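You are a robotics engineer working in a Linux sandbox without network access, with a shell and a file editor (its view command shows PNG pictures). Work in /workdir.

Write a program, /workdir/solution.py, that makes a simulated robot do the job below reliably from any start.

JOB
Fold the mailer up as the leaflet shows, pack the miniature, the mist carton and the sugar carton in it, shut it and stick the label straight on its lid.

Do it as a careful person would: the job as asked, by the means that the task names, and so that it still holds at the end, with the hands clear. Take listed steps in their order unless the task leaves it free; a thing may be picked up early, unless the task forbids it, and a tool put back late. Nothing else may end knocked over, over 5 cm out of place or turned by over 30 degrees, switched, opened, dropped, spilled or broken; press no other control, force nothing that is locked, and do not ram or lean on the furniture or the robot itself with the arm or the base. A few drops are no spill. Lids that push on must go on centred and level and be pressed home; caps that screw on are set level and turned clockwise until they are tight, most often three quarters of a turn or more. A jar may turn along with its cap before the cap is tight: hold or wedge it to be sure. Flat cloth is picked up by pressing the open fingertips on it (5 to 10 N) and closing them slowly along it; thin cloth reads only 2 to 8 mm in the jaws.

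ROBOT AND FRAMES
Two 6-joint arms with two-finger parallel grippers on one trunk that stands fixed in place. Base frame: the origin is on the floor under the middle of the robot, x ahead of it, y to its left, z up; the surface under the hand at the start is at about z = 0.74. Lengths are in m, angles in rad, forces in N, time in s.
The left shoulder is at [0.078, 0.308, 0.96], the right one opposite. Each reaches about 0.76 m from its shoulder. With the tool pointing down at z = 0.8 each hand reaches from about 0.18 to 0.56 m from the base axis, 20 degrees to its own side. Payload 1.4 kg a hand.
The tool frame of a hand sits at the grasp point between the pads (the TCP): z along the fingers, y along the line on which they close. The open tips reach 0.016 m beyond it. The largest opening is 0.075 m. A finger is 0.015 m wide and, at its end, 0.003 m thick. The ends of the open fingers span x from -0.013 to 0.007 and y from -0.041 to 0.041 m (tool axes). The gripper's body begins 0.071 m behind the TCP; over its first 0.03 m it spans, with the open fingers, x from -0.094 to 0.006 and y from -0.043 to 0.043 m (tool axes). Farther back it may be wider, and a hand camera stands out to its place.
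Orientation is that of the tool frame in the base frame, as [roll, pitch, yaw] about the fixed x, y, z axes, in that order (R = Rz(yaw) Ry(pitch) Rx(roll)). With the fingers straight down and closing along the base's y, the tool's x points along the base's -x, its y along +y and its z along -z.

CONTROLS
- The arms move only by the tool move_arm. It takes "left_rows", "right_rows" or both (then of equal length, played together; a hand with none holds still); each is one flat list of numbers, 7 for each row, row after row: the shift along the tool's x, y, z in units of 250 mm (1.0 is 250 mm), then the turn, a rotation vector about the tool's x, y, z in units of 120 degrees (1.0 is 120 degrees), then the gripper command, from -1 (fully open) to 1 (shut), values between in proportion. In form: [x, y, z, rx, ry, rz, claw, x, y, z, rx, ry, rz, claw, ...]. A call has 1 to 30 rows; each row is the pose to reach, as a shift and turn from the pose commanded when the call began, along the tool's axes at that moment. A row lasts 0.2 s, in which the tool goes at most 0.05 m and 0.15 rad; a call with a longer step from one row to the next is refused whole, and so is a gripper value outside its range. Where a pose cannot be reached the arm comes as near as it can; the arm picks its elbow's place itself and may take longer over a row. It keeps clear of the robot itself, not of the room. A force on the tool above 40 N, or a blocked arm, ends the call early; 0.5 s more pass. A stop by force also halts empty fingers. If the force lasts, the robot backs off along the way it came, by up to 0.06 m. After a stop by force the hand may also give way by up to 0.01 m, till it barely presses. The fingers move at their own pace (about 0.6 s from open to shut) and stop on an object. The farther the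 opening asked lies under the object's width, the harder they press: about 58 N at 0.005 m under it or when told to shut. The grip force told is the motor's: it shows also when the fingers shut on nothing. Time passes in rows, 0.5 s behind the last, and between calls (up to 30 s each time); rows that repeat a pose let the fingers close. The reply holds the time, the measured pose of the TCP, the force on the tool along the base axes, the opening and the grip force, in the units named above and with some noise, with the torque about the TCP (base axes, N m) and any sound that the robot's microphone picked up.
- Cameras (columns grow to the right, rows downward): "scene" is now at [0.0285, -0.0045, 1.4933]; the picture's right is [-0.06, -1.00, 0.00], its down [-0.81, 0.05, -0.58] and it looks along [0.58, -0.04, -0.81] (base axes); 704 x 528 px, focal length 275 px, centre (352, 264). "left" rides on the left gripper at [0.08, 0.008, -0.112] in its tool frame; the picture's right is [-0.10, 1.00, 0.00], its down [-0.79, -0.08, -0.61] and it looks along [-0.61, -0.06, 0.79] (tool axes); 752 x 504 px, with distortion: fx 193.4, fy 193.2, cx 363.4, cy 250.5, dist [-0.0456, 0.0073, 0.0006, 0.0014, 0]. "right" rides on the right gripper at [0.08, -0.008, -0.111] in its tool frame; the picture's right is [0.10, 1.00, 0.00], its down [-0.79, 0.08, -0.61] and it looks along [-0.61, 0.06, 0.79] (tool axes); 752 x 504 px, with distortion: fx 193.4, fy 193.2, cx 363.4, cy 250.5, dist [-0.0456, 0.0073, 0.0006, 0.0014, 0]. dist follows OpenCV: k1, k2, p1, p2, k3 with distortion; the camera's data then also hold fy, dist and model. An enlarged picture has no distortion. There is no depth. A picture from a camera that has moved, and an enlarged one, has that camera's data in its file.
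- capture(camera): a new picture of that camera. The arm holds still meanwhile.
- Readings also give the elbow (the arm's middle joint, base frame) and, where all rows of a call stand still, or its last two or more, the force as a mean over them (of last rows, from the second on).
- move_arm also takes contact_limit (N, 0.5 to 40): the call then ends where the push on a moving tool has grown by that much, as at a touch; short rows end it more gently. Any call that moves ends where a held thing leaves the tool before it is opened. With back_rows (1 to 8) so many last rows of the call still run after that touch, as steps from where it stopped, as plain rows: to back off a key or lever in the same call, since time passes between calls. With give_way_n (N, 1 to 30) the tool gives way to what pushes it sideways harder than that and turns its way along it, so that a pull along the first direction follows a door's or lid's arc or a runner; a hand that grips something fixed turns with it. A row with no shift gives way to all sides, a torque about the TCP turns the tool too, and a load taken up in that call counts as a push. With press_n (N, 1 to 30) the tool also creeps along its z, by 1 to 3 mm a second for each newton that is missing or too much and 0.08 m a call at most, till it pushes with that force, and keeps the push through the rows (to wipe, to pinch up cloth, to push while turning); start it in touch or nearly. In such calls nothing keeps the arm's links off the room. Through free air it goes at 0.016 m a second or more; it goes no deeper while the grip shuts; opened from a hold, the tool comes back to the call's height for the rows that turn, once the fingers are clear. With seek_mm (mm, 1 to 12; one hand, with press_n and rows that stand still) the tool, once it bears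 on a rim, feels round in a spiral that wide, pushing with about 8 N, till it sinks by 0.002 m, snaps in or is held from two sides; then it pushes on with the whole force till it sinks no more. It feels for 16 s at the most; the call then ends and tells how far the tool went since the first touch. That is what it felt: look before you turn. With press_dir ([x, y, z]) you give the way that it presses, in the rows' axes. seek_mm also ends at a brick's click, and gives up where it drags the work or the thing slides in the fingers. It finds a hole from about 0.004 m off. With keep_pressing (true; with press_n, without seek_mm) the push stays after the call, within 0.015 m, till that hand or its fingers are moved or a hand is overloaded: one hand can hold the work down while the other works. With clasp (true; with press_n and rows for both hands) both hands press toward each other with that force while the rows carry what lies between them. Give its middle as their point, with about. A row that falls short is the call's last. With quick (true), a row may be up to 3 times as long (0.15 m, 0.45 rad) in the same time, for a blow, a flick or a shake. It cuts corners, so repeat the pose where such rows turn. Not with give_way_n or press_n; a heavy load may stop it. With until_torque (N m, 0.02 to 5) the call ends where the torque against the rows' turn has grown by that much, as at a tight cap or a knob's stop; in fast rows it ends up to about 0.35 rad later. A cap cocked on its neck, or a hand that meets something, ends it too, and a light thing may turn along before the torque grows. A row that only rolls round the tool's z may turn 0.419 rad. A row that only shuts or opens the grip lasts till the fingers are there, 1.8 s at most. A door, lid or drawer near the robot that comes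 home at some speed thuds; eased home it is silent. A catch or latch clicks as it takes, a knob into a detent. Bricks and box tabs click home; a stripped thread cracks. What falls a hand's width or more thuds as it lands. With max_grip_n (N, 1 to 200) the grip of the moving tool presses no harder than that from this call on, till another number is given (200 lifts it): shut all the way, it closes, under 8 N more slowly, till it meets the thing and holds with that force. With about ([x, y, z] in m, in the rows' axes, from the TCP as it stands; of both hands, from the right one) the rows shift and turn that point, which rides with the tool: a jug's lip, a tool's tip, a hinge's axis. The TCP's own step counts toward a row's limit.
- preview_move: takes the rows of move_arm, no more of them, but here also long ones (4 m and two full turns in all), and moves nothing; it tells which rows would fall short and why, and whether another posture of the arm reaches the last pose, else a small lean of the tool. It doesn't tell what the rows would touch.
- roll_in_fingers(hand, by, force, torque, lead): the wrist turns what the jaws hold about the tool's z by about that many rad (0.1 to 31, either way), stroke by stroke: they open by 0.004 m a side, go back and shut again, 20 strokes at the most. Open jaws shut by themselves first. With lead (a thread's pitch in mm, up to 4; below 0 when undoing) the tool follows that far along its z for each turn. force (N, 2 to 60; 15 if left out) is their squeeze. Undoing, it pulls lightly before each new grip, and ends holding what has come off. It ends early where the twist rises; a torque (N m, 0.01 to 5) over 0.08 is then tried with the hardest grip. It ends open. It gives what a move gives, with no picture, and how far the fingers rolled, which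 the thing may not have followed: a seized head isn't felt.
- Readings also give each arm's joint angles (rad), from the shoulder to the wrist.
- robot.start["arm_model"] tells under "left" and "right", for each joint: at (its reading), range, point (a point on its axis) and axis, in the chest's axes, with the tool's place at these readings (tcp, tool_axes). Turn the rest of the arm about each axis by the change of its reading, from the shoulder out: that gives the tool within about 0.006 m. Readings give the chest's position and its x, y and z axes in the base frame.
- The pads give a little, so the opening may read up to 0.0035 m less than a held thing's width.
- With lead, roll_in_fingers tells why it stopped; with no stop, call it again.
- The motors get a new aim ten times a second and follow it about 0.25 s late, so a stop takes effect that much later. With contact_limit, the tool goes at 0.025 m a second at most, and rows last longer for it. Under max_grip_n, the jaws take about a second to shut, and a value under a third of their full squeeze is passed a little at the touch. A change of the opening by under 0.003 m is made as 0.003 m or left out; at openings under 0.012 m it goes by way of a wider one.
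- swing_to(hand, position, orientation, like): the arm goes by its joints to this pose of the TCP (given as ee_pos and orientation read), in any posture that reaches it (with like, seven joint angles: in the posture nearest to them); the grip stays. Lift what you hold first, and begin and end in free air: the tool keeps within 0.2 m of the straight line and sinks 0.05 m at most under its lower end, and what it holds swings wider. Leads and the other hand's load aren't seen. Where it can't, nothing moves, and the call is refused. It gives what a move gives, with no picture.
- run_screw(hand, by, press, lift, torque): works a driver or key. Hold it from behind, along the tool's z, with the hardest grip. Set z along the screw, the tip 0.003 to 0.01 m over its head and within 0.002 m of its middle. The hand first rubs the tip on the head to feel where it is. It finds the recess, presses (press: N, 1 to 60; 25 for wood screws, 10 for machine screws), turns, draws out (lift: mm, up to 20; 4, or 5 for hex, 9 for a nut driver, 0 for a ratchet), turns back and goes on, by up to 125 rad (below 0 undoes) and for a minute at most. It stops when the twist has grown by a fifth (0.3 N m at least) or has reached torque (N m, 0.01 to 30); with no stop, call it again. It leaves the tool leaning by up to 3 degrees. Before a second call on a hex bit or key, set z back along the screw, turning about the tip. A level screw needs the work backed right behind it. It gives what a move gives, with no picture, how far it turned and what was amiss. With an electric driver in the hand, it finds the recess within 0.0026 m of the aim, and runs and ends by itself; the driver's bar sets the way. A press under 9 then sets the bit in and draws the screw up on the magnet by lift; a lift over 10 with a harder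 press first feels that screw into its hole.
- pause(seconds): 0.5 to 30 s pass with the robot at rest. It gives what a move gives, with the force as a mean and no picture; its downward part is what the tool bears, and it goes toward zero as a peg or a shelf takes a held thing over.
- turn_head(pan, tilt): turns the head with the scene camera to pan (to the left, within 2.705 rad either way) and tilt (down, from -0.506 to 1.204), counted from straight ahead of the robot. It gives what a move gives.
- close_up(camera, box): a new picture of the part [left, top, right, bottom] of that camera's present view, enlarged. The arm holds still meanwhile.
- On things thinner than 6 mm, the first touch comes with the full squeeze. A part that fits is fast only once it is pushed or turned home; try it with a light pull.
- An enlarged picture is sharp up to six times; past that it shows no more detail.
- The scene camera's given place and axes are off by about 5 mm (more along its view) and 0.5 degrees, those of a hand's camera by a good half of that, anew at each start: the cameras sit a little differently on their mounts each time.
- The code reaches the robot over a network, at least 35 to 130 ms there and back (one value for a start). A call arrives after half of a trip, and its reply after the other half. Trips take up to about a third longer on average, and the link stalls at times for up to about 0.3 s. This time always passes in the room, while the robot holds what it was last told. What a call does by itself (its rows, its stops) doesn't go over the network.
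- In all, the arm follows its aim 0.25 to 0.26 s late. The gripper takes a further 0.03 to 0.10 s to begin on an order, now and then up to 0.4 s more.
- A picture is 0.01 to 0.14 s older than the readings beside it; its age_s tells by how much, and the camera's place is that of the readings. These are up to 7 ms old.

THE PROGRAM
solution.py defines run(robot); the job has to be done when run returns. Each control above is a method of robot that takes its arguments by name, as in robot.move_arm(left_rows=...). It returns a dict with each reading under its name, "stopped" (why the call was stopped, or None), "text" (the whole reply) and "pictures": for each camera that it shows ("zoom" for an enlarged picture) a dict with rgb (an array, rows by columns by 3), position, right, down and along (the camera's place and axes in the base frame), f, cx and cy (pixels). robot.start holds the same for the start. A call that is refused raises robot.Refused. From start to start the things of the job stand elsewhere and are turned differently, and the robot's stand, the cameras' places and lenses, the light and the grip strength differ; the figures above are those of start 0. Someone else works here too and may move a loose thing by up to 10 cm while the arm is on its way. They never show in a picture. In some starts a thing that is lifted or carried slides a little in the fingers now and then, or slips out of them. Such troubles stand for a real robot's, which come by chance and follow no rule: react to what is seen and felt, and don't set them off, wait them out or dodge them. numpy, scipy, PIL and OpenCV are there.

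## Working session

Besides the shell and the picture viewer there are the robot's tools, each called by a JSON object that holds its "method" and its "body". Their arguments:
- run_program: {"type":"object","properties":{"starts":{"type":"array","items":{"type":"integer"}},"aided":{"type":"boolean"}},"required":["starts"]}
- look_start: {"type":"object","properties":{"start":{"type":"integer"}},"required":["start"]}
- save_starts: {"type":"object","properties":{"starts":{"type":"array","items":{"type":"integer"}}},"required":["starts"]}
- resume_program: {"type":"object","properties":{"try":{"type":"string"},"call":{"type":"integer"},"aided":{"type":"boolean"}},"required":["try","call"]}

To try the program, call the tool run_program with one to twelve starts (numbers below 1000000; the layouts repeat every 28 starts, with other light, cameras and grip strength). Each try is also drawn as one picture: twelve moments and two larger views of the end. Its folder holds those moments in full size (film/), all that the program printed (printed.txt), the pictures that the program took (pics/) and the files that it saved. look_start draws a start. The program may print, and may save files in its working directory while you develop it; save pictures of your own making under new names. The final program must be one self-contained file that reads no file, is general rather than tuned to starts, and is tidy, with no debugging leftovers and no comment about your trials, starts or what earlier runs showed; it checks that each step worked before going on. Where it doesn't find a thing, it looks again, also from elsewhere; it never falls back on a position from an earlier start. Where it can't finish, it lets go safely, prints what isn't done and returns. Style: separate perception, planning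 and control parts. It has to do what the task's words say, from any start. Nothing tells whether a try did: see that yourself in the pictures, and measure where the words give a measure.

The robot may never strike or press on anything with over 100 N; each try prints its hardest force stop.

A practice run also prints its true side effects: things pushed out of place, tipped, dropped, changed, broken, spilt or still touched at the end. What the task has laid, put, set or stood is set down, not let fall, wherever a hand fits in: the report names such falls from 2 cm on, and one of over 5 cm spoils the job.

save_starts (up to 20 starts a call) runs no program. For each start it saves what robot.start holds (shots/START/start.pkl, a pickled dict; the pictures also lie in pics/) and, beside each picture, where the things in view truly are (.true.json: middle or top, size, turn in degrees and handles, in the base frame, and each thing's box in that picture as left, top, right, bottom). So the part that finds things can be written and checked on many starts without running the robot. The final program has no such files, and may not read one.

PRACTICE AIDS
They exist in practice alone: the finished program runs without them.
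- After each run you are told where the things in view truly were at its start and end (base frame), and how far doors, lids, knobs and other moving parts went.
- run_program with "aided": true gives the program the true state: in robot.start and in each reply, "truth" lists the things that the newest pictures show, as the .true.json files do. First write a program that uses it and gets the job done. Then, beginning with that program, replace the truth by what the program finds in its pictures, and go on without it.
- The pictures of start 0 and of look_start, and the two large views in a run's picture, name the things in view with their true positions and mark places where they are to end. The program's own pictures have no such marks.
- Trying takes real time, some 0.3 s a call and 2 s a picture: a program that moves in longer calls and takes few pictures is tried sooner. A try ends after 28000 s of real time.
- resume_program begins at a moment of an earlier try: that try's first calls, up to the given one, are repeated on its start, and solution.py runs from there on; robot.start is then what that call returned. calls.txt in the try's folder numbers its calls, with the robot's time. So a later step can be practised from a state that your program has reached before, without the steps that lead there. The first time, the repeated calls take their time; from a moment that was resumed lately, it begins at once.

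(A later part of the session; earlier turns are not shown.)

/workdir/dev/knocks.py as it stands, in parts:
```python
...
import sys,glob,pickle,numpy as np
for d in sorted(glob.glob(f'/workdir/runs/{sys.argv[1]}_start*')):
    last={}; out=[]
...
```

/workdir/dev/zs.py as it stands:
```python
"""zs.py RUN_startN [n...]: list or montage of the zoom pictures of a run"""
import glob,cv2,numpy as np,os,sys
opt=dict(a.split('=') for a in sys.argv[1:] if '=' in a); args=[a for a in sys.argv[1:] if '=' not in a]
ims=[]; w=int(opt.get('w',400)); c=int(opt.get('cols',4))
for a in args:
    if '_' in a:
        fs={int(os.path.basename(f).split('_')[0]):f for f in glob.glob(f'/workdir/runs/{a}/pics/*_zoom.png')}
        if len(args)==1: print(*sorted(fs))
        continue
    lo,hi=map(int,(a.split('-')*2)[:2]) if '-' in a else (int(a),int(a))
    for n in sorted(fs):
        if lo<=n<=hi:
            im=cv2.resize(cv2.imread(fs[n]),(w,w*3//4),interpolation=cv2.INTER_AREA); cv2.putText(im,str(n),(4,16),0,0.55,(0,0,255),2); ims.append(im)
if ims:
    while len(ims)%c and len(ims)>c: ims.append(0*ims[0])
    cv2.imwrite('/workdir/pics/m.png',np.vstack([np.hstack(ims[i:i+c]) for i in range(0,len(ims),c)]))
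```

{"method": "run_program", "body": {"starts": [524,529,527,517,515,521,516,504,505,512,514,519]}}

```text
start 524: the program ran to its end; ended at 1234 s after 1034 calls; force stops 0; side effects: none; picture: runs/112_start524/film.png
truly, at the start (base frame, m): mailer middle [0.503, -0.191, 0.741], turned 142.0 degrees; miniature middle [0.365, 0.171, 0.75], turned 4.0 degrees; mailer inside top [0.501, -0.194, 0.743], turned 142.0 degrees; mist carton middle [0.551, 0.236, 0.748], turned 65.0 degrees; sugar carton middle [0.545, 0.107, 0.748], turned -154.0 degrees; label middle [0.446, -0.566, 0.815], turned -66.0 degrees; mailer right lid wing middle [0.322, -0.249, 0.741], turned to 0.0 degrees (shut 90.0, open 0.0); mailer right back ear middle [0.368, -0.184, 0.741], turned to 0.0 degrees (shut 90.0, open 0.0); mailer lid middle [0.405, -0.315, 0.741], turned to -0.0 degrees (shut 90.0, open 0.0); mailer back wall middle [0.454, -0.254, 0.741], turned to -0.0 degrees (shut 90.0, open 0.0); mailer tuck flap middle [0.359, -0.374, 0.741], turned to -0.0 degrees (shut 90.0, open 0.0); mailer right outer wall middle [0.404, -0.112, 0.741], turned to -0.0 degrees (shut 90.0, open 0.0); mailer right wall top middle [0.375, -0.089, 0.741], turned to -0.0 degrees (shut 90.0, open 0.0); mailer right inner wall middle [0.347, -0.067, 0.741], turned to -0.0 degrees (shut 90.0, open 0.0); mailer left lid wing middle [0.489, -0.38, 0.741], turned to 0.0 degrees (shut 90.0, open 0.0); mailer right front ear middle [0.466, -0.061, 0.741], turned to -0.0 degrees (shut 90.0, open 0.0)
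truly, at the end (base frame, m): mailer middle [0.395, -0.006, 0.741], turned -82.0 degrees; sugar carton middle [0.395, -0.005, 0.788], turned 99.0 degrees; label middle [0.401, -0.006, 0.808], turned -82.0 degrees; label feeder middle [0.492, -0.545, 0.777], turned -66.0 degrees
truly, parts that move: mailer right lid wing turns from 90 (shut) to 0 (open) degrees: 0 at the start, 0 to 172 on the way, 100.6 at the end; mailer right back ear turns from 90 (shut) to 0 (open) degrees: 0 at the start, 0 to 165 on the way, 89.4 at the end; mailer lid turns from 90 (shut) to 0 (open) degrees: -0 at the start, -45.6 to 91.5 on the way, 91.5 at the end; mailer back wall turns from 90 (shut) to 0 (open) degrees: -0 at the start, -0.1 to 91.2 on the way, 91.1 at the end; mailer tuck flap turns from 90 (shut) to 0 (open) degrees: -0 at the start, -3.1 to 114.8 on the way, 88.1 at the end; mailer right outer wall turns from 90 (shut) to 0 (open) degrees: -0 at the start, -0 to 90 on the way, 89.6 at the end; mailer right wall top turns from 90 (shut) to 0 (open) degrees: -0 at the start, -0.1 to 98.7 on the way, 81.4 at the end; mailer right inner wall turns from 90 (shut) to 0 (open) degrees: -0 at the start, -0 to 110.2 on the way, 98 at the end

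start 529: the program ran to its end; ended at 1246 s after 1029 calls; force stops 0; side effects: none; picture: runs/112_start529/film.png
truly, at the start (base frame, m): mailer middle [0.448, 0.048, 0.741], turned -37.0 degrees; miniature middle [0.331, 0.373, 0.75], turned 97.0 degrees; mailer inside top [0.45, 0.051, 0.743], turned -37.0 degrees; mist carton middle [0.606, 0.375, 0.748], turned 53.0 degrees; sugar carton middle [0.516, 0.405, 0.748], turned 73.0 degrees; label middle [0.345, -0.246, 0.815], turned -105.0 degrees; mailer left front ear middle [0.312, 0.052, 0.741], turned to -0.0 degrees (shut 90.0, open 0.0); mailer front wall middle [0.4, -0.016, 0.741], turned to -0.0 degrees (shut 90.0, open 0.0); mailer left outer wall middle [0.346, 0.124, 0.741], turned to -0.0 degrees (shut 90.0, open 0.0); mailer left wall top middle [0.317, 0.146, 0.741], turned to -0.0 degrees (shut 90.0, open 0.0); mailer left inner wall middle [0.288, 0.168, 0.741], turned to -0.0 degrees (shut 90.0, open 0.0); mailer right front ear middle [0.489, -0.081, 0.741], turned to -0.0 degrees (shut 90.0, open 0.0); label feeder middle [0.393, -0.259, 0.777], turned -105.0 degrees; mailer left back ear middle [0.407, 0.177, 0.741], turned to 0.0 degrees (shut 90.0, open 0.0); mailer back wall middle [0.496, 0.112, 0.741], turned to -0.0 degrees (shut 90.0, open 0.0); mailer right outer wall middle [0.549, -0.028, 0.741], turned to -0.0 degrees (shut 90.0, open 0.0)
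truly, at the end (base frame, m): sugar carton middle [0.405, -0.057, 0.788], turned -90.0 degrees; label middle [0.404, -0.06, 0.808], turned -89.0 degrees; label feeder middle [0.393, -0.259, 0.777], turned -105.0 degrees
truly, parts that move: mailer left front ear turns from 90 (shut) to 0 (open) degrees: -0 at the start, -24.9 to 154.6 on the way, 89.7 at the end; mailer front wall turns from 90 (shut) to 0 (open) degrees: -0 at the start, -0 to 145.4 on the way, 89.2 at the end; mailer left outer wall turns from 90 (shut) to 0 (open) degrees: -0 at the start, -6.6 to 90.4 on the way, 89.6 at the end; mailer left wall top turns from 90 (shut) to 0 (open) degrees: -0 at the start, -0.1 to 97.6 on the way, 82.8 at the end; mailer left inner wall turns from 90 (shut) to 0 (open) degrees: -0 at the start, -0 to 110.3 on the way, 96.5 at the end; mailer right front ear turns from 90 (shut) to 0 (open) degrees: -0 at the start, -24.7 to 153.3 on the way, 89.4 at the end; mailer left back ear turns from 90 (shut) to 0 (open) degrees: 0 at the start, 0 to 159.9 on the way, 90 at the end; mailer back wall turns from 90 (shut) to 0 (open) degrees: -0 at the start, -0 to 91.2 on the way, 91.1 at the end

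start 527: the program ran to its end; ended at 1461 s after 1189 calls; force stops 0; side effects: none; picture: runs/112_start527/film.png
truly, at the start (base frame, m): mailer middle [0.36, -0.046, 0.741], turned -98.0 degrees; miniature middle [0.4, 0.307, 0.75], turned -68.0 degrees; mailer inside top [0.364, -0.046, 0.743], turned -98.0 degrees; mist carton middle [0.364, 0.457, 0.748], turned 11.0 degrees; sugar carton middle [0.491, 0.184, 0.748], turned -62.0 degrees; label middle [0.39, -0.324, 0.815], turned -81.0 degrees; mailer left inner wall middle [0.389, 0.152, 0.741], turned to -0.0 degrees (shut 90.0, open 0.0); mailer left wall top middle [0.384, 0.116, 0.741], turned to -0.0 degrees (shut 90.0, open 0.0); mailer left outer wall middle [0.378, 0.08, 0.741], turned to -0.0 degrees (shut 90.0, open 0.0); mailer left front ear middle [0.298, 0.075, 0.741], turned to -0.0 degrees (shut 90.0, open 0.0); mailer front wall middle [0.281, -0.034, 0.741], turned to 0.0 degrees (shut 90.0, open 0.0); mailer right front ear middle [0.267, -0.143, 0.741], turned to -0.0 degrees (shut 90.0, open 0.0); mailer right outer wall middle [0.342, -0.171, 0.741], turned to -0.0 degrees (shut 90.0, open 0.0); mailer left back ear middle [0.453, 0.052, 0.741], turned to 0.0 degrees (shut 90.0, open 0.0); mailer right wall top middle [0.336, -0.208, 0.741], turned to -0.0 degrees (shut 90.0, open 0.0); mailer back wall middle [0.439, -0.057, 0.741], turned to -0.0 degrees (shut 90.0, open 0.0)
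truly, at the end (base frame, m): sugar carton middle [0.415, -0.013, 0.788], turned -81.0 degrees; label middle [0.413, -0.015, 0.808], turned -82.0 degrees; label feeder middle [0.439, -0.316, 0.777], turned -80.0 degrees
truly, parts that move: mailer left inner wall turns from 90 (shut) to 0 (open) degrees: -0 at the start, -0 to 109.9 on the way, 84.7 at the end; mailer left wall top turns from 90 (shut) to 0 (open) degrees: -0 at the start, -0.2 to 98.2 on the way, 94.7 at the end; mailer left outer wall turns from 90 (shut) to 0 (open) degrees: -0 at the start, -4.1 to 90.3 on the way, 89.6 at the end; mailer left front ear turns from 90 (shut) to 0 (open) degrees: -0 at the start, -26.8 to 152 on the way, 89.4 at the end; mailer front wall turns from 90 (shut) to 0 (open) degrees: 0 at the start, 0 to 146.1 on the way, 89.2 at the end; mailer right front ear turns from 90 (shut) to 0 (open) degrees: -0 at the start, -26.6 to 155.7 on the way, 89.4 at the end; mailer right outer wall turns from 90 (shut) to 0 (open) degrees: -0 at the start, -0 to 90.3 on the way, 89.6 at the end; mailer left back ear turns from 90 (shut) to 0 (open) degrees: 0 at the start, 0 to 163.6 on the way, 89.4 at the end

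start 517: the program ran to its end; ended at 1290 s after 1040 calls; force stops 0; side effects: none; picture: runs/112_start517/film.png
truly, at the start (base frame, m): mailer middle [0.528, -0.081, 0.741], turned 136.0 degrees; miniature middle [0.613, 0.236, 0.75], turned -25.0 degrees; mailer inside top [0.525, -0.084, 0.743], turned 136.0 degrees; mist carton middle [0.6, 0.396, 0.748], turned 134.0 degrees; sugar carton middle [0.415, 0.289, 0.748], turned -25.0 degrees; label middle [0.441, -0.363, 0.815], turned -94.0 degrees; mailer right lid wing middle [0.341, -0.119, 0.741], turned to 0.0 degrees (shut 90.0, open 0.0); mailer right back ear middle [0.394, -0.06, 0.741], turned to 0.0 degrees (shut 90.0, open 0.0); mailer lid middle [0.417, -0.194, 0.741], turned to -0.0 degrees (shut 90.0, open 0.0); mailer tuck flap middle [0.364, -0.247, 0.741], turned to -0.0 degrees (shut 90.0, open 0.0); mailer back wall middle [0.471, -0.138, 0.741], turned to -0.0 degrees (shut 90.0, open 0.0); mailer right outer wall middle [0.437, 0.008, 0.741], turned to -0.0 degrees (shut 90.0, open 0.0); mailer right wall top middle [0.411, 0.034, 0.741], turned to -0.0 degrees (shut 90.0, open 0.0); mailer right inner wall middle [0.385, 0.059, 0.741], turned to -0.0 degrees (shut 90.0, open 0.0); mailer left lid wing middle [0.493, -0.268, 0.741], turned to 0.0 degrees (shut 90.0, open 0.0); mailer left back ear middle [0.551, -0.214, 0.741], turned to 0.0 degrees (shut 90.0, open 0.0)
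truly, at the end (base frame, m): mailer middle [0.407, -0.033, 0.741], turned -89.0 degrees; sugar carton middle [0.407, -0.033, 0.788], turned -90.0 degrees; label middle [0.407, -0.036, 0.808], turned -89.0 degrees; label feeder middle [0.491, -0.367, 0.777], turned -94.0 degrees
truly, parts that move: mailer right lid wing turns from 90 (shut) to 0 (open) degrees: 0 at the start, 0 to 172 on the way, 100.4 at the end; mailer right back ear turns from 90 (shut) to 0 (open) degrees: 0 at the start, 0 to 161.2 on the way, 89.4 at the end; mailer lid turns from 90 (shut) to 0 (open) degrees: -0 at the start, -46 to 91.5 on the way, 91.5 at the end; mailer tuck flap turns from 90 (shut) to 0 (open) degrees: -0 at the start, -3.4 to 114.8 on the way, 88.1 at the end; mailer back wall turns from 90 (shut) to 0 (open) degrees: -0 at the start, -0 to 91.2 on the way, 91.1 at the end; mailer right outer wall turns from 90 (shut) to 0 (open) degrees: -0 at the start, -0 to 90.3 on the way, 89.6 at the end; mailer right wall top turns from 90 (shut) to 0 (open) degrees: -0 at the start, -0.1 to 99.2 on the way, 82.3 at the end; mailer right inner wall turns from 90 (shut) to 0 (open) degrees: -0 at the start, -0 to 110.2 on the way, 97 at the end

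start 515: the program ran to its end; ended at 1305 s after 1058 calls; force stops 0; side effects: none; picture: runs/112_start515/film.png
truly, at the start (base frame, m): mailer middle [0.357, -0.059, 0.741], turned 57.0 degrees; miniature middle [0.247, 0.242, 0.75], turned 112.0 degrees; mailer inside top [0.354, -0.057, 0.743], turned 57.0 degrees; mist carton middle [0.348, 0.162, 0.748], turned -57.0 degrees; sugar carton middle [0.371, 0.279, 0.748], turned -129.0 degrees; label middle [0.27, -0.424, 0.815], turned -57.0 degrees; mailer left outer wall middle [0.288, -0.166, 0.741], turned to -0.0 degrees (shut 90.0, open 0.0); mailer left back ear middle [0.231, -0.109, 0.741], turned to 0.0 degrees (shut 90.0, open 0.0); mailer left wall top middle [0.268, -0.197, 0.741], turned to -0.0 degrees (shut 90.0, open 0.0); mailer left front ear middle [0.363, -0.194, 0.741], turned to -0.0 degrees (shut 90.0, open 0.0); mailer back wall middle [0.29, -0.015, 0.741], turned to -0.0 degrees (shut 90.0, open 0.0); mailer front wall middle [0.424, -0.103, 0.741], turned to -0.0 degrees (shut 90.0, open 0.0); mailer left inner wall middle [0.248, -0.227, 0.741], turned to -0.0 degrees (shut 90.0, open 0.0); mailer left lid wing middle [0.167, -0.063, 0.741], turned to 0.0 degrees (shut 90.0, open 0.0); mailer right lid wing middle [0.283, 0.116, 0.741], turned to 0.0 degrees (shut 90.0, open 0.0); mailer lid middle [0.224, 0.027, 0.741], turned to -0.0 degrees (shut 90.0, open 0.0)
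truly, at the end (base frame, m): sugar carton middle [0.407, -0.044, 0.788], turned 90.0 degrees; label middle [0.41, -0.048, 0.808], turned -88.0 degrees; label feeder middle [0.312, -0.396, 0.777], turned -57.0 degrees
truly, parts that move: mailer left outer wall turns from 90 (shut) to 0 (open) degrees: -0 at the start, -4 to 90.4 on the way, 89.6 at the end; mailer left back ear turns from 90 (shut) to 0 (open) degrees: 0 at the start, 0 to 168.8 on the way, 89.4 at the end; mailer left wall top turns from 90 (shut) to 0 (open) degrees: -0 at the start, -0.2 to 98 on the way, 94.6 at the end; mailer left front ear turns from 90 (shut) to 0 (open) degrees: -0 at the start, -27.9 to 153.4 on the way, 89.4 at the end; mailer back wall turns from 90 (shut) to 0 (open) degrees: -0 at the start, -0 to 91.2 on the way, 91.1 at the end; mailer front wall turns from 90 (shut) to 0 (open) degrees: -0 at the start, -0 to 146.6 on the way, 89.2 at the end; mailer left inner wall turns from 90 (shut) to 0 (open) degrees: -0 at the start, -0 to 110.1 on the way, 84.7 at the end; mailer left lid wing turns from 90 (shut) to 0 (open) degrees: 0 at the start, -1.5 to 172 on the way, 100.1 at the end

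start 521: the program ran to its end; ended at 1761 s after 1515 calls; force stops 0; side effects: none; picture: runs/112_start521/film.png
truly, at the start (base frame, m): mailer middle [0.29, -0.065, 0.741], turned -95.0 degrees; miniature middle [0.416, 0.206, 0.75], turned -114.0 degrees; mailer inside top [0.294, -0.065, 0.743], turned -95.0 degrees; mist carton middle [0.286, 0.259, 0.748], turned -9.0 degrees; sugar carton middle [0.22, 0.12, 0.748], turned 94.0 degrees; label middle [0.299, -0.44, 0.815], turned -81.0 degrees; mailer right back ear middle [0.359, -0.181, 0.741], turned to 0.0 degrees (shut 90.0, open 0.0); mailer right lid wing middle [0.438, -0.184, 0.741], turned to 0.0 degrees (shut 90.0, open 0.0); mailer right outer wall middle [0.279, -0.191, 0.741], turned to -0.0 degrees (shut 90.0, open 0.0); mailer right wall top middle [0.276, -0.228, 0.741], turned to -0.0 degrees (shut 90.0, open 0.0); mailer back wall middle [0.37, -0.072, 0.741], turned to -0.0 degrees (shut 90.0, open 0.0); mailer right inner wall middle [0.273, -0.264, 0.741], turned to -0.0 degrees (shut 90.0, open 0.0); mailer lid middle [0.448, -0.078, 0.741], turned to -0.0 degrees (shut 90.0, open 0.0); mailer left outer wall middle [0.301, 0.062, 0.741], turned to -0.0 degrees (shut 90.0, open 0.0); mailer left wall top middle [0.304, 0.099, 0.741], turned to -0.0 degrees (shut 90.0, open 0.0); mailer left front ear middle [0.222, 0.052, 0.741], turned to -0.0 degrees (shut 90.0, open 0.0)
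truly, at the end (base frame, m): mailer middle [0.416, -0.059, 0.741], turned -84.0 degrees; sugar carton middle [0.415, -0.055, 0.788], turned 95.0 degrees; label middle [0.414, -0.064, 0.809], turned -84.0 degrees; label feeder middle [0.348, -0.432, 0.777], turned -81.0 degrees
truly, parts that move: mailer right back ear turns from 90 (shut) to 0 (open) degrees: 0 at the start, 0 to 163 on the way, 89.4 at the end; mailer right lid wing turns from 90 (shut) to 0 (open) degrees: 0 at the start, 0 to 172 on the way, 100.6 at the end; mailer right outer wall turns from 90 (shut) to 0 (open) degrees: -0 at the start, -0.1 to 90 on the way, 89.6 at the end; mailer right wall top turns from 90 (shut) to 0 (open) degrees: -0 at the start, -0.1 to 98.2 on the way, 82.8 at the end; mailer back wall turns from 90 (shut) to 0 (open) degrees: -0 at the start, -0 to 91.2 on the way, 91.1 at the end; mailer right inner wall turns from 90 (shut) to 0 (open) degrees: -0 at the start, -0 to 110.3 on the way, 96.5 at the end; mailer lid turns from 90 (shut) to 0 (open) degrees: -0 at the start, -46.6 to 91.5 on the way, 91.5 at the end; mailer left outer wall turns from 90 (shut) to 0 (open) degrees: -0 at the start, -4.4 to 90.4 on the way, 89.6 at the end
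the right wing: the right hand cannot reach [ 0.513 -0.155  0.9  ]

start 516: the program ran to its end; ended at 1146 s after 965 calls; force stops 0; side effects: none; picture: runs/112_start516/film.png
truly, at the start (base frame, m): mailer middle [0.431, -0.013, 0.741], turned -156.0 degrees; miniature middle [0.331, 0.285, 0.75], turned 52.0 degrees; mailer inside top [0.432, -0.017, 0.743], turned -156.0 degrees; mist carton middle [0.57, 0.229, 0.748], turned -79.0 degrees; sugar carton middle [0.447, 0.347, 0.748], turned 77.0 degrees; label middle [0.321, -0.432, 0.815], turned -67.0 degrees; mailer right outer wall middle [0.315, -0.064, 0.741], turned to -0.0 degrees (shut 90.0, open 0.0); mailer right wall top middle [0.281, -0.079, 0.741], turned to -0.0 degrees (shut 90.0, open 0.0); mailer right back ear middle [0.362, -0.129, 0.741], turned to 0.0 degrees (shut 90.0, open 0.0); mailer right inner wall middle [0.248, -0.094, 0.741], turned to -0.0 degrees (shut 90.0, open 0.0); mailer right front ear middle [0.298, 0.014, 0.741], turned to -0.0 degrees (shut 90.0, open 0.0); mailer right lid wing middle [0.397, -0.2, 0.741], turned to 0.0 degrees (shut 90.0, open 0.0); mailer back wall middle [0.463, -0.087, 0.741], turned to -0.0 degrees (shut 90.0, open 0.0); mailer front wall middle [0.399, 0.06, 0.741], turned to -0.0 degrees (shut 90.0, open 0.0); mailer lid middle [0.495, -0.158, 0.741], turned to -0.0 degrees (shut 90.0, open 0.0); mailer left front ear middle [0.5, 0.103, 0.741], turned to -0.0 degrees (shut 90.0, open 0.0)
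truly, at the end (base frame, m): sugar carton middle [0.398, -0.001, 0.788], turned 91.0 degrees; label middle [0.4, -0.004, 0.808], turned -90.0 degrees; label feeder middle [0.367, -0.412, 0.777], turned -67.0 degrees
truly, parts that move: mailer right outer wall turns from 90 (shut) to 0 (open) degrees: -0 at the start, -0 to 90.3 on the way, 89.6 at the end; mailer right wall top turns from 90 (shut) to 0 (open) degrees: -0 at the start, -0.1 to 99.2 on the way, 82.5 at the end; mailer right back ear turns from 90 (shut) to 0 (open) degrees: 0 at the start, 0 to 163.7 on the way, 89.4 at the end; mailer right inner wall turns from 90 (shut) to 0 (open) degrees: -0 at the start, -0 to 107.9 on the way, 96.8 at the end; mailer right front ear turns from 90 (shut) to 0 (open) degrees: -0 at the start, -25.9 to 155.8 on the way, 89.4 at the end; mailer right lid wing turns from 90 (shut) to 0 (open) degrees: 0 at the start, 0 to 172 on the way, 100.5 at the end; mailer back wall turns from 90 (shut) to 0 (open) degrees: -0 at the start, -0 to 91.2 on the way, 91.1 at the end; mailer front wall turns from 90 (shut) to 0 (open) degrees: -0 at the start, -0 to 145.8 on the way, 89.2 at the end

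start 504: the program ran to its end; ended at 1222 s after 1002 calls; force stops 0; side effects: none; picture: runs/112_start504/film.png
truly, at the start (base frame, m): mailer middle [0.472, -0.188, 0.741], turned -115.0 degrees; miniature middle [0.372, 0.128, 0.75], turned 23.0 degrees; mailer inside top [0.476, -0.19, 0.743], turned -115.0 degrees; mist carton middle [0.47, 0.213, 0.748], turned -78.0 degrees; sugar carton middle [0.559, 0.101, 0.748], turned -76.0 degrees; label middle [0.55, -0.471, 0.815], turned -84.0 degrees; mailer right front ear middle [0.354, -0.254, 0.741], turned to -0.0 degrees (shut 90.0, open 0.0); mailer front wall middle [0.4, -0.154, 0.741], turned to 0.0 degrees (shut 90.0, open 0.0); mailer right outer wall middle [0.418, -0.303, 0.741], turned to -0.0 degrees (shut 90.0, open 0.0); mailer right wall top middle [0.402, -0.336, 0.741], turned to -0.0 degrees (shut 90.0, open 0.0); mailer right inner wall middle [0.387, -0.368, 0.741], turned to -0.0 degrees (shut 90.0, open 0.0); mailer right back ear middle [0.496, -0.321, 0.741], turned to 0.0 degrees (shut 90.0, open 0.0); mailer left front ear middle [0.448, -0.055, 0.741], turned to -0.0 degrees (shut 90.0, open 0.0); mailer back wall middle [0.544, -0.222, 0.741], turned to -0.0 degrees (shut 90.0, open 0.0); mailer left outer wall middle [0.526, -0.073, 0.741], turned to -0.0 degrees (shut 90.0, open 0.0); mailer right lid wing middle [0.569, -0.351, 0.741], turned to 0.0 degrees (shut 90.0, open 0.0)
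truly, at the end (base frame, m): sugar carton middle [0.403, -0.007, 0.788], turned -83.0 degrees; label middle [0.401, -0.009, 0.808], turned -83.0 degrees; label feeder middle [0.6, -0.466, 0.777], turned -84.0 degrees
truly, parts that move: mailer right front ear turns from 90 (shut) to 0 (open) degrees: -0 at the start, -33.9 to 153.2 on the way, 89.4 at the end; mailer front wall turns from 90 (shut) to 0 (open) degrees: 0 at the start, 0 to 148.4 on the way, 89.2 at the end; mailer right outer wall turns from 90 (shut) to 0 (open) degrees: -0 at the start, -0 to 90.3 on the way, 89.6 at the end; mailer right wall top turns from 90 (shut) to 0 (open) degrees: -0 at the start, -0.1 to 99 on the way, 82.2 at the end; mailer right inner wall turns from 90 (shut) to 0 (open) degrees: -0 at the start, -0 to 110.3 on the way, 97.1 at the end; mailer right back ear turns from 90 (shut) to 0 (open) degrees: 0 at the start, 0 to 161.4 on the way, 89.4 at the end; mailer left front ear turns from 90 (shut) to 0 (open) degrees: -0 at the start, -34 to 152.7 on the way, 89.4 at the end; mailer back wall turns from 90 (shut) to 0 (open) degrees: -0 at the start, -0 to 91.2 on the way, 91.1 at the end

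start 505: the program ran to its end; ended at 1094 s after 948 calls; force stops 0; side effects: none; picture: runs/112_start505/film.png
truly, at the start (base frame, m): mailer middle [0.46, 0.029, 0.741], turned -130.0 degrees; miniature middle [0.349, 0.379, 0.75], turned 31.0 degrees; mailer inside top [0.463, 0.027, 0.743], turned -130.0 degrees; mist carton middle [0.401, 0.246, 0.748], turned -131.0 degrees; sugar carton middle [0.541, 0.383, 0.748], turned 162.0 degrees; label middle [0.324, -0.42, 0.815], turned -65.0 degrees; mailer right wall top middle [0.355, -0.097, 0.741], turned to -0.0 degrees (shut 90.0, open 0.0); mailer right inner wall middle [0.332, -0.125, 0.741], turned to -0.0 degrees (shut 90.0, open 0.0); mailer right outer wall middle [0.379, -0.069, 0.741], turned to -0.0 degrees (shut 90.0, open 0.0); mailer right front ear middle [0.329, -0.006, 0.741], turned to -0.0 degrees (shut 90.0, open 0.0); mailer right back ear middle [0.45, -0.106, 0.741], turned to 0.0 degrees (shut 90.0, open 0.0); mailer left front ear middle [0.469, 0.164, 0.741], turned to -0.0 degrees (shut 90.0, open 0.0); mailer front wall middle [0.398, 0.08, 0.741], turned to -0.0 degrees (shut 90.0, open 0.0); mailer right lid wing middle [0.513, -0.153, 0.741], turned to 0.0 degrees (shut 90.0, open 0.0); mailer back wall middle [0.521, -0.022, 0.741], turned to -0.0 degrees (shut 90.0, open 0.0); mailer left outer wall middle [0.541, 0.127, 0.741], turned to -0.0 degrees (shut 90.0, open 0.0)
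truly, at the end (base frame, m): mailer middle [0.411, -0.024, 0.741], turned -88.0 degrees; sugar carton middle [0.413, -0.017, 0.788], turned 92.0 degrees; label middle [0.41, -0.021, 0.808], turned -87.0 degrees; label feeder middle [0.369, -0.399, 0.777], turned -65.0 degrees
truly, parts that move: mailer right wall top turns from 90 (shut) to 0 (open) degrees: -0 at the start, -0.1 to 99.2 on the way, 81.2 at the end; mailer right inner wall turns from 90 (shut) to 0 (open) degrees: -0 at the start, -0 to 109.4 on the way, 98.1 at the end; mailer right outer wall turns from 90 (shut) to 0 (open) degrees: -0 at the start, -0 to 90.3 on the way, 89.6 at the end; mailer right front ear turns from 90 (shut) to 0 (open) degrees: -0 at the start, -27.5 to 155 on the way, 89.4 at the end; mailer right back ear turns from 90 (shut) to 0 (open) degrees: 0 at the start, 0 to 166.9 on the way, 89.4 at the end; mailer left front ear turns from 90 (shut) to 0 (open) degrees: -0 at the start, -27.7 to 151.6 on the way, 89.4 at the end; mailer front wall turns from 90 (shut) to 0 (open) degrees: -0 at the start, -0 to 146.4 on the way, 89.2 at the end; mailer right lid wing turns from 90 (shut) to 0 (open) degrees: 0 at the start, 0 to 172 on the way, 100 at the end

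start 512: the program ran to its end; ended at 1191 s after 1003 calls; force stops 0; side effects: none; picture: runs/112_start512/film.png
truly, at the start (base frame, m): mailer middle [0.329, -0.158, 0.741], turned -113.0 degrees; miniature middle [0.333, 0.326, 0.75], turned -147.0 degrees; mailer inside top [0.333, -0.16, 0.743], turned -113.0 degrees; mist carton middle [0.526, -0.019, 0.748], turned 43.0 degrees; sugar carton middle [0.511, 0.215, 0.748], turned -66.0 degrees; label middle [0.478, -0.415, 0.815], turned -77.0 degrees; mailer front wall middle [0.256, -0.127, 0.741], turned to 0.0 degrees (shut 90.0, open 0.0); mailer left front ear middle [0.3, -0.026, 0.741], turned to -0.0 degrees (shut 90.0, open 0.0); mailer right front ear middle [0.214, -0.229, 0.741], turned to -0.0 degrees (shut 90.0, open 0.0); mailer right outer wall middle [0.28, -0.275, 0.741], turned to -0.0 degrees (shut 90.0, open 0.0); mailer back wall middle [0.403, -0.189, 0.741], turned to -0.0 degrees (shut 90.0, open 0.0); mailer left inner wall middle [0.408, 0.026, 0.741], turned to -0.0 degrees (shut 90.0, open 0.0); mailer left wall top middle [0.394, -0.007, 0.741], turned to -0.0 degrees (shut 90.0, open 0.0); mailer right wall top middle [0.265, -0.309, 0.741], turned to -0.0 degrees (shut 90.0, open 0.0); mailer right back ear middle [0.358, -0.29, 0.741], turned to 0.0 degrees (shut 90.0, open 0.0); mailer left outer wall middle [0.379, -0.041, 0.741], turned to -0.0 degrees (shut 90.0, open 0.0)
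truly, at the end (base frame, m): mailer middle [0.404, -0.025, 0.741], turned -81.0 degrees; sugar carton middle [0.404, -0.017, 0.788], turned -81.0 degrees; label middle [0.407, -0.025, 0.808], turned -82.0 degrees; label feeder middle [0.527, -0.404, 0.777], turned -77.0 degrees
truly, parts that move: mailer front wall turns from 90 (shut) to 0 (open) degrees: 0 at the start, 0 to 145 on the way, 89.2 at the end; mailer left front ear turns from 90 (shut) to 0 (open) degrees: -0 at the start, -23.9 to 150.3 on the way, 89.4 at the end; mailer right front ear turns from 90 (shut) to 0 (open) degrees: -0 at the start, -23.6 to 153.4 on the way, 89.4 at the end; mailer right outer wall turns from 90 (shut) to 0 (open) degrees: -0 at the start, -0 to 90.3 on the way, 89.6 at the end; mailer back wall turns from 90 (shut) to 0 (open) degrees: -0 at the start, -0 to 91.2 on the way, 91.1 at the end; mailer left inner wall turns from 90 (shut) to 0 (open) degrees: -0 at the start, -0 to 110 on the way, 84.9 at the end; mailer left wall top turns from 90 (shut) to 0 (open) degrees: -0 at the start, -0.1 to 97.8 on the way, 94.4 at the end; mailer right wall top turns from 90 (shut) to 0 (open) degrees: -0 at the start, -0.1 to 99.2 on the way, 82.6 at the end

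start 514: the program ran to its end; ended at 1069 s after 957 calls; force stops 0; side effects: none; picture: runs/112_start514/film.png
truly, at the start (base frame, m): mailer middle [0.439, -0.134, 0.741], turned -78.0 degrees; miniature middle [0.385, 0.201, 0.75], turned 15.0 degrees; mailer inside top [0.443, -0.133, 0.743], turned -78.0 degrees; mist carton middle [0.488, 0.098, 0.748], turned -52.0 degrees; sugar carton middle [0.575, 0.228, 0.748], turned 60.0 degrees; label middle [0.611, -0.446, 0.815], turned -118.0 degrees; mailer front wall middle [0.361, -0.151, 0.741], turned to 0.0 degrees (shut 90.0, open 0.0); mailer left front ear middle [0.34, -0.042, 0.741], turned to -0.0 degrees (shut 90.0, open 0.0); mailer right front ear middle [0.385, -0.258, 0.741], turned to -0.0 degrees (shut 90.0, open 0.0); mailer left outer wall middle [0.413, -0.01, 0.741], turned to -0.0 degrees (shut 90.0, open 0.0); mailer right outer wall middle [0.465, -0.258, 0.741], turned to -0.0 degrees (shut 90.0, open 0.0); mailer left wall top middle [0.406, 0.026, 0.741], turned to -0.0 degrees (shut 90.0, open 0.0); mailer right wall top middle [0.473, -0.294, 0.741], turned to -0.0 degrees (shut 90.0, open 0.0); mailer back wall middle [0.518, -0.118, 0.741], turned to -0.0 degrees (shut 90.0, open 0.0); mailer left inner wall middle [0.398, 0.061, 0.741], turned to -0.0 degrees (shut 90.0, open 0.0); mailer left back ear middle [0.493, -0.01, 0.741], turned to 0.0 degrees (shut 90.0, open 0.0)
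truly, at the end (base frame, m): sugar carton middle [0.405, -0.01, 0.788], turned 91.0 degrees; label middle [0.405, -0.018, 0.808], turned -90.0 degrees
truly, parts that move: mailer front wall turns from 90 (shut) to 0 (open) degrees: 0 at the start, 0 to 147.1 on the way, 89.2 at the end; mailer left front ear turns from 90 (shut) to 0 (open) degrees: -0 at the start, -27.9 to 156.5 on the way, 89.7 at the end; mailer right front ear turns from 90 (shut) to 0 (open) degrees: -0 at the start, -27.9 to 153.8 on the way, 89.4 at the end; mailer left outer wall turns from 90 (shut) to 0 (open) degrees: -0 at the start, -4.2 to 90.4 on the way, 89.6 at the end; mailer right outer wall turns from 90 (shut) to 0 (open) degrees: -0 at the start, -0 to 90.3 on the way, 89.6 at the end; mailer left wall top turns from 90 (shut) to 0 (open) degrees: -0 at the start, -0.1 to 98.6 on the way, 84.7 at the end; mailer right wall top turns from 90 (shut) to 0 (open) degrees: -0 at the start, -0.1 to 99.3 on the way, 81.2 at the end; mailer back wall turns from 90 (shut) to 0 (open) degrees: -0 at the start, -0 to 91.2 on the way, 91.1 at the end

start 519: the program ran to its end; ended at 1101 s after 914 calls; force stops 0; side effects: none; picture: runs/112_start519/film.png
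truly, at the start (base frame, m): mailer middle [0.467, -0.038, 0.741], turned -80.0 degrees; miniature middle [0.458, 0.294, 0.75], turned -175.0 degrees; mailer inside top [0.471, -0.037, 0.743], turned -80.0 degrees; mist carton middle [0.582, 0.298, 0.748], turned 65.0 degrees; sugar carton middle [0.638, 0.41, 0.748], turned -8.0 degrees; label middle [0.384, -0.379, 0.815], turned -93.0 degrees; mailer front wall middle [0.388, -0.052, 0.741], turned to 0.0 degrees (shut 90.0, open 0.0); mailer right front ear middle [0.409, -0.16, 0.741], turned to -0.0 degrees (shut 90.0, open 0.0); mailer left front ear middle [0.37, 0.057, 0.741], turned to -0.0 degrees (shut 90.0, open 0.0); mailer right outer wall middle [0.489, -0.163, 0.741], turned to -0.0 degrees (shut 90.0, open 0.0); mailer right wall top middle [0.495, -0.199, 0.741], turned to -0.0 degrees (shut 90.0, open 0.0); mailer left outer wall middle [0.444, 0.087, 0.741], turned to -0.0 degrees (shut 90.0, open 0.0); mailer right inner wall middle [0.502, -0.235, 0.741], turned to -0.0 degrees (shut 90.0, open 0.0); mailer back wall middle [0.546, -0.024, 0.741], turned to -0.0 degrees (shut 90.0, open 0.0); mailer right back ear middle [0.563, -0.133, 0.741], turned to 0.0 degrees (shut 90.0, open 0.0); mailer left wall top middle [0.438, 0.123, 0.741], turned to -0.0 degrees (shut 90.0, open 0.0)
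truly, at the end (base frame, m): sugar carton middle [0.398, -0.035, 0.788], turned -89.0 degrees; label middle [0.398, -0.049, 0.808], turned -90.0 degrees; label feeder middle [0.434, -0.382, 0.777], turned -93.0 degrees; mailer right wall top middle [0.398, -0.136, 0.809], turned to 81.8 degrees (shut 90.0, open 0.0)
truly, parts that move: mailer front wall turns from 90 (shut) to 0 (open) degrees: 0 at the start, 0 to 147 on the way, 89.2 at the end; mailer right front ear turns from 90 (shut) to 0 (open) degrees: -0 at the start, -27.9 to 154 on the way, 89.4 at the end; mailer left front ear turns from 90 (shut) to 0 (open) degrees: -0 at the start, -27.9 to 152 on the way, 89.4 at the end; mailer right outer wall turns from 90 (shut) to 0 (open) degrees: -0 at the start, -0 to 90.3 on the way, 89.6 at the end; mailer right wall top turns from 90 (shut) to 0 (open) degrees: -0 at the start, -0.1 to 99.1 on the way, 81.8 at the end; mailer left outer wall turns from 90 (shut) to 0 (open) degrees: -0 at the start, -4.5 to 90.2 on the way, 89.6 at the end; mailer right inner wall turns from 90 (shut) to 0 (open) degrees: -0 at the start, -0 to 110.4 on the way, 97.5 at the end; mailer back wall turns from 90 (shut) to 0 (open) degrees: -0 at the start, -0 to 91.2 on the way, 91.1 at the end
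```

```bash
cd /workdir; cat > /tmp/end.py <<'E'
import glob,cv2,numpy as np,os,sys
ims=[]
for r in sorted(glob.glob(f'/workdir/runs/{sys.argv[1]}_start*')):
    f=sorted(glob.glob(r+'/pics/*_zoom.png'),key=lambda f:int(os.path.basename(f).split('_')[0]))[-1]
    im=cv2.imread(f); h,w=im.shape[:2]; im=im[int(h*.3):int(h*.85),int(w*.22):int(w*.78)]; im=cv2.resize(im,(400,300)); cv2.putText(im,r[-3:],(4,16),0,0.55,(0,0,255),2); ims.append(im)
while len(ims)%4: ims.append(0*ims[0])
cv2.imwrite('/workdir/pics/m.png',np.vstack([np.hstack(ims[i:i+4]) for i in range(0,len(ims),4)]))
E
python3 /tmp/end.py 112; cp /tmp/end.py dev/endpics.py; for f in runs/112_*/printed.txt; do echo $f $(cat $f | head -5); done; python3 dev/zs.py 112_start521
```

```text
runs/112_start504/printed.txt
runs/112_start505/printed.txt
runs/112_start512/printed.txt
runs/112_start514/printed.txt
runs/112_start515/printed.txt
runs/112_start516/printed.txt
runs/112_start517/printed.txt
runs/112_start519/printed.txt
runs/112_start521/printed.txt the right wing: the right hand cannot reach [ 0.513 -0.155 0.9 ]
runs/112_start524/printed.txt
runs/112_start527/printed.txt
runs/112_start529/printed.txt
5 6 7 8 9 76 77 78 79 99 100 101 102 103 141 145 164 168 243 244 280 284 300 303 307 323 326 423 427 450 453 457 472 476 479 494 498 501 516 519 523 538 542 609 612 616 631 634 655 659 664 665 695 703 714 715 718 738 751 754 759 769 772 787 790 810 825 828 833 842 843 880 881 915 916 951 954 959 984 987 992 1001 1004 1009 1018 1022 1027 1036 1039 1044 1053 1056 1061 1070 1073 1078 1088 1091 1096 1103 1106 1109 1114 1123 1126 1131 1141 1144 1149 1158 1161 1166 1175 1178 1183 1192 1195 1201 1210 1213 1218 1227 1230 1235 1244 1247 1252 1273 1276 1281 1290 1293 1298 1307 1310 1315 1324 1327 1333 1342 1345 1350 1359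 1362 1367 1376 1379 1384 1393 1396 1401 1410 1414 1419 1439 1442 1457 1521 1522 1523 1542 1543 1579 1580
```

View /workdir/pics/m.png

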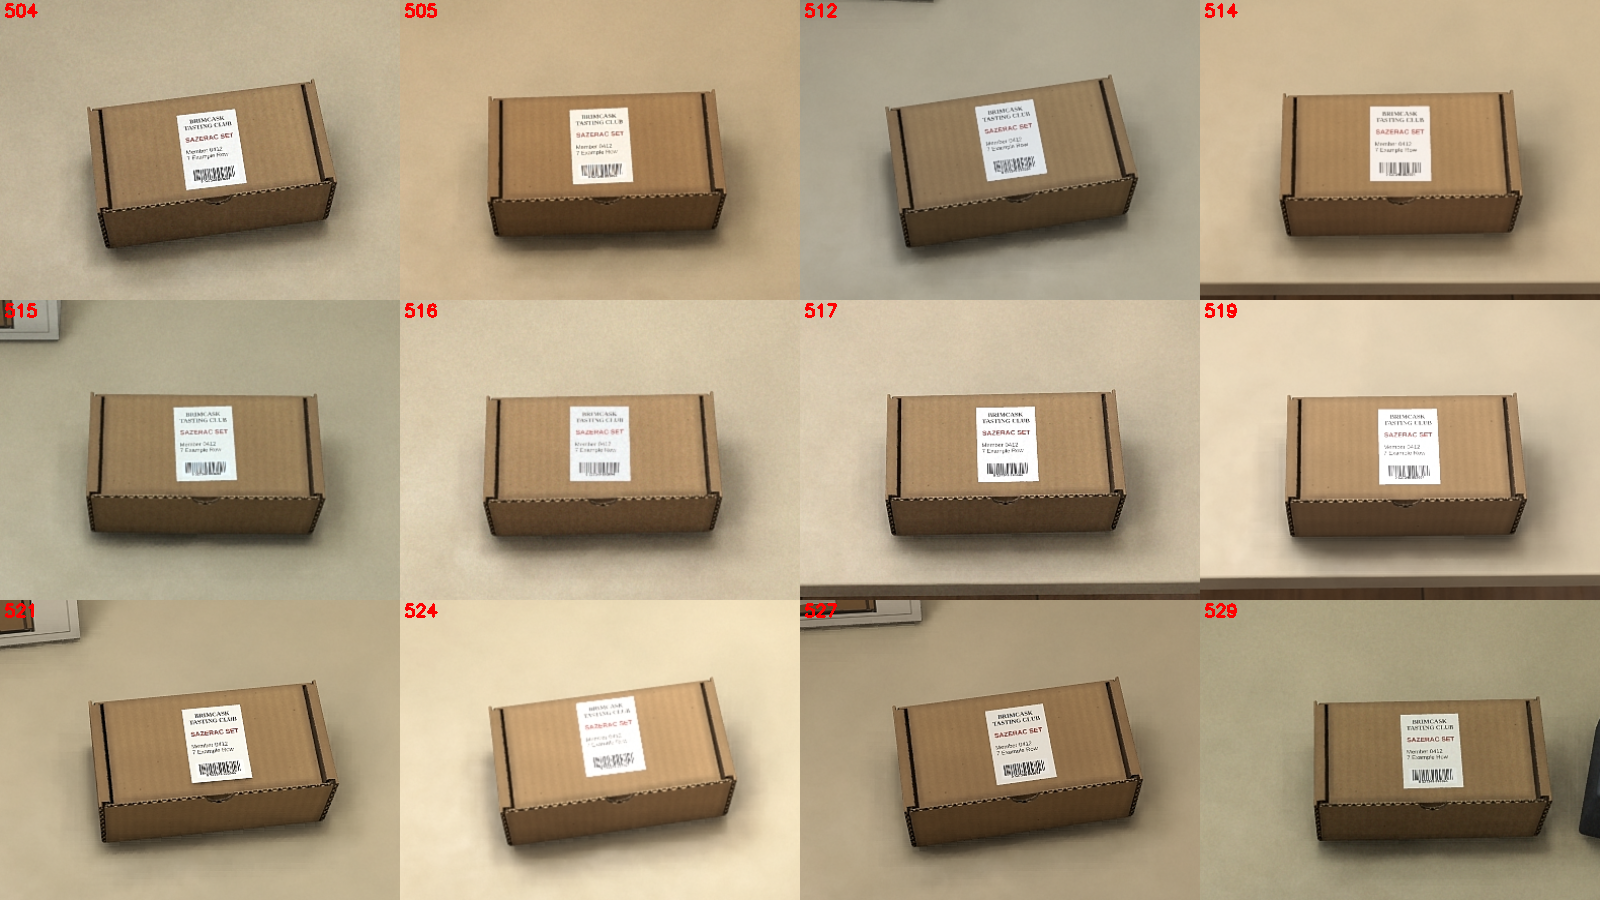

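```bash
cd /workdir && python3 dev/zs.py 112_start521 916 951 959 984 987 992 1001 1009 1027 1044 1103 1183 1247 1252 1273 1281 1367 1410 1419 1439 w=320 cols=5; cp pics/m.png pics/m1.png; python3 - <<'E'
import cv2,numpy as np,glob,os
ims=[]
for s in (521,527):
    f=sorted(glob.glob(f'/workdir/runs/112_start{s}/pics/*_zoom.png'),key=lambda f:int(os.path.basename(f).split('_')[0]))
    for g in (f[-3],f[-1]):
        im=cv2.imread(g); h,w=im.shape[:2]
        if g==f[-1]: im=im[int(h*.45):int(h*.72),int(w*.38):int(w*.65)]
        ims.append(cv2.resize(im,(600,450),interpolation=cv2.INTER_CUBIC))
cv2.imwrite('/workdir/pics/m.png',np.vstack([np.hstack(ims[:2]),np.hstack(ims[2:])]))
E
sed -n 125,178p src/42_cartons.py; sed -n 236,270p src/40_fold.py; cat dev/rp.py
```

```text
LABEL_FLAT = 0.00055  # the most that the jaws read when the label lies flat between them, m
LABEL_OUT = 54.5      # how far the held label stands out from the fingertips, mm
LABEL_TWIST = 1.8     # how far it looks turned in the jaws when it will lie straight, degrees


def label_stroke(tilt, skew):
    """In the label's frame: down before its free end, under it, up, shut, and away along the line on which it peels."""
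    return [at_label(y, z, tilt, width, skew) for y, z, width in (
        (-40, 20, 30), (-37, -8.4, 30), (-26, -8.4, 30), (-24.5, 0, 20), (-20.3, 7, 10), (-18.5, 9, 4), (-18, 9.5, 0),
        (-5, 43, 0), (-20, 70, 0))]


def take_label(job):
    if not job.seek_label():
        raise Trouble('the label is not in sight')
    job.table.feeder = feeder_under(job.label)
    hand, stroke = job.hands[1].within(job.label), label_stroke(job.tilt, job.skew)
    hand.reach(stroke[0].shifted(0.025 * UP))
    hand.go(*stroke[:2], speed=0.1)
    hand.settle()
    hand.go(*stroke[2:4], speed=0.03)
    for _ in range(3):
        hand.go(*stroke[4:6], speed=0.03, max_grip_n=200)
        hand.go(*[stroke[6]] * 3, max_grip_n=7)
        if hand.arm.width < LABEL_FLAT:
            break
    hand.go(*stroke[7:], speed=0.03)


def lay_label(hand, helper):
    """Touch the lid with the label's far end, lay it down from there, hold it with the other hand and press it all over."""
    def laying(angle, width=0., back=0.):
        return at_label(36 - LABEL_OUT * cos(angle) - back, 69.5 + LABEL_OUT * sin(angle), 62, width, hand.job.skew).carried(straighten)

    straighten = Frame()
    hand.hover(laying(28).shifted(0.03 * UP))
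    offset = hand.job.label_offset(Frame(mm(0, 36, 99.5), rx(-28)) @ Frame(mm(0, -33, 0)))
    if offset and (abs(offset.yaw - LABEL_TWIST) > 2 or abs(offset.p[0]) > 0.008):
        straighten = Frame(offset.p * (1, 0, 0), rz(offset.yaw - LABEL_TWIST)).inverse()
    hand.go(laying(28).shifted(0.012 * UP), speed=0.05)
    hand.settle()
    hand.go(*map(laying, (28, 20, 12, 7)), speed=0.03)
    hand.job.held.clear()
    helper.reach(on_shut_lid(60, 22, 40))
    helper.go(on_shut_lid(0, 14, 15))
    helper.go(on_shut_lid(0, 13), on_shut_lid(0, 13, 0, 5), speed=0.04)
    hand.go(laying(7, 10), laying(6, 10, 25), speed=0.03)
    hand.go(laying(6, 10, 25).shifted(mm(60, 0, 50)))
    hand.park()
    dab = (14, 0), (5, 0), (0, 0), (0, 4), (0, 4), (4, 0), (14, 0)
    helper.go(*(on_shut_lid(x, y, *touch) for y, x in product((20, -2, -24), (0, 15, -15)) for touch in dab), speed=0.06)
    helper.lift_off()
    leave_side(holder)
    if not clicked:
        seat_side(hand)


def grip_box(hand):
    hand.hover(on_box_front(30, 45))
    hand.go(on_box_front(30))
    hand.go(on_box_front(10), on_box_front(), on_box_front(), on_box_front(down=10), speed=0.06, max_grip_n=200)
    if hand.empty:
        raise Trouble('the jaws have missed the front wall')
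    hand.job.observe()


def release_box(hand):
    hand.go(on_box_front(), on_box_front(24), speed=0.06)
    hand.go(on_box_front(24, 45))


def fold_wing(hand, holder):
    grip_box(holder)
    lid = hand.job.box.angles['lid']
    start = behind_wing(0, lid, 12, 0)
    hand.reach(start.shifted(mm(45, 0, 40)))
    hand.go(start)
    hand.go(*(behind_wing(a, np.interp(a, (0, 45), (lid, -8))) for a in steps(0, 172, 10)), speed=0.07)
    hand.job.note(172, hand)
    hand.wait(4)
    hand.go(*(behind_wing(a, -12, 4, 0) for a in steps(172, 80, 15)), speed=0.08)
    hand.go(hand.aim.shifted(mm(50, 0, 20)))
    hand.job.box = hand.job.box.folded(**{'wing' + hand.side: 100})
    hand.park()
    release_box(holder)


"""replay(run) -> Job with table and tint from an unaided run's pictures; ev(j, n) -> Evidence of zoom picture n"""
exec(open('/workdir/dev/off.py').read())
def pic(png):
    j=json.load(open(png[:-4]+'.json')); j['rgb']=cv2.cvtColor(cv2.imread(png),cv2.COLOR_BGR2RGB); return j
class Replay:
    Refused=Exception
    def __init__(s,run):
        s.start=pickle.load(open('/workdir/shots/0/start.pkl','rb')); s.dir=f'/workdir/runs/{run}/pics/'
        for h in HANDS: s.start[h+'_ee_pos']=[0.24,0.52*SIDE[h],1.0]
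        s.queue=sorted(glob.glob(s.dir+'*_zoom.png'),key=lambda f:int(os.path.basename(f).split('_')[0]))
    def turn_head(s,**k): return {**s.start,'text':''}
    def capture(s,camera): return {'pictures':{'scene':pic(sorted(glob.glob(s.dir+'*_scene.png'))[1])}}
    def close_up(s,**k): return {'pictures':{'zoom':pic(s.queue.pop(0) if len(s.queue)>1 else s.queue[0])}}
def replay(run):
    j=Job(Replay(run)); j.overlook(0,1.1); return j
def ev(j,n):
    j.rig.robot.queue=[j.rig.robot.dir+f'{n:03d}_zoom.png']; return j.evidence(0.46)
def draw(e,box):
    im=bgr(e.view).copy(); dots(im,e.view.project(e.edges(box)),(0,255,0))
    return np.hstack([im,cv2.cvtColor(np.uint8(127+127*e.card),cv2.COLOR_GRAY2BGR)])
```

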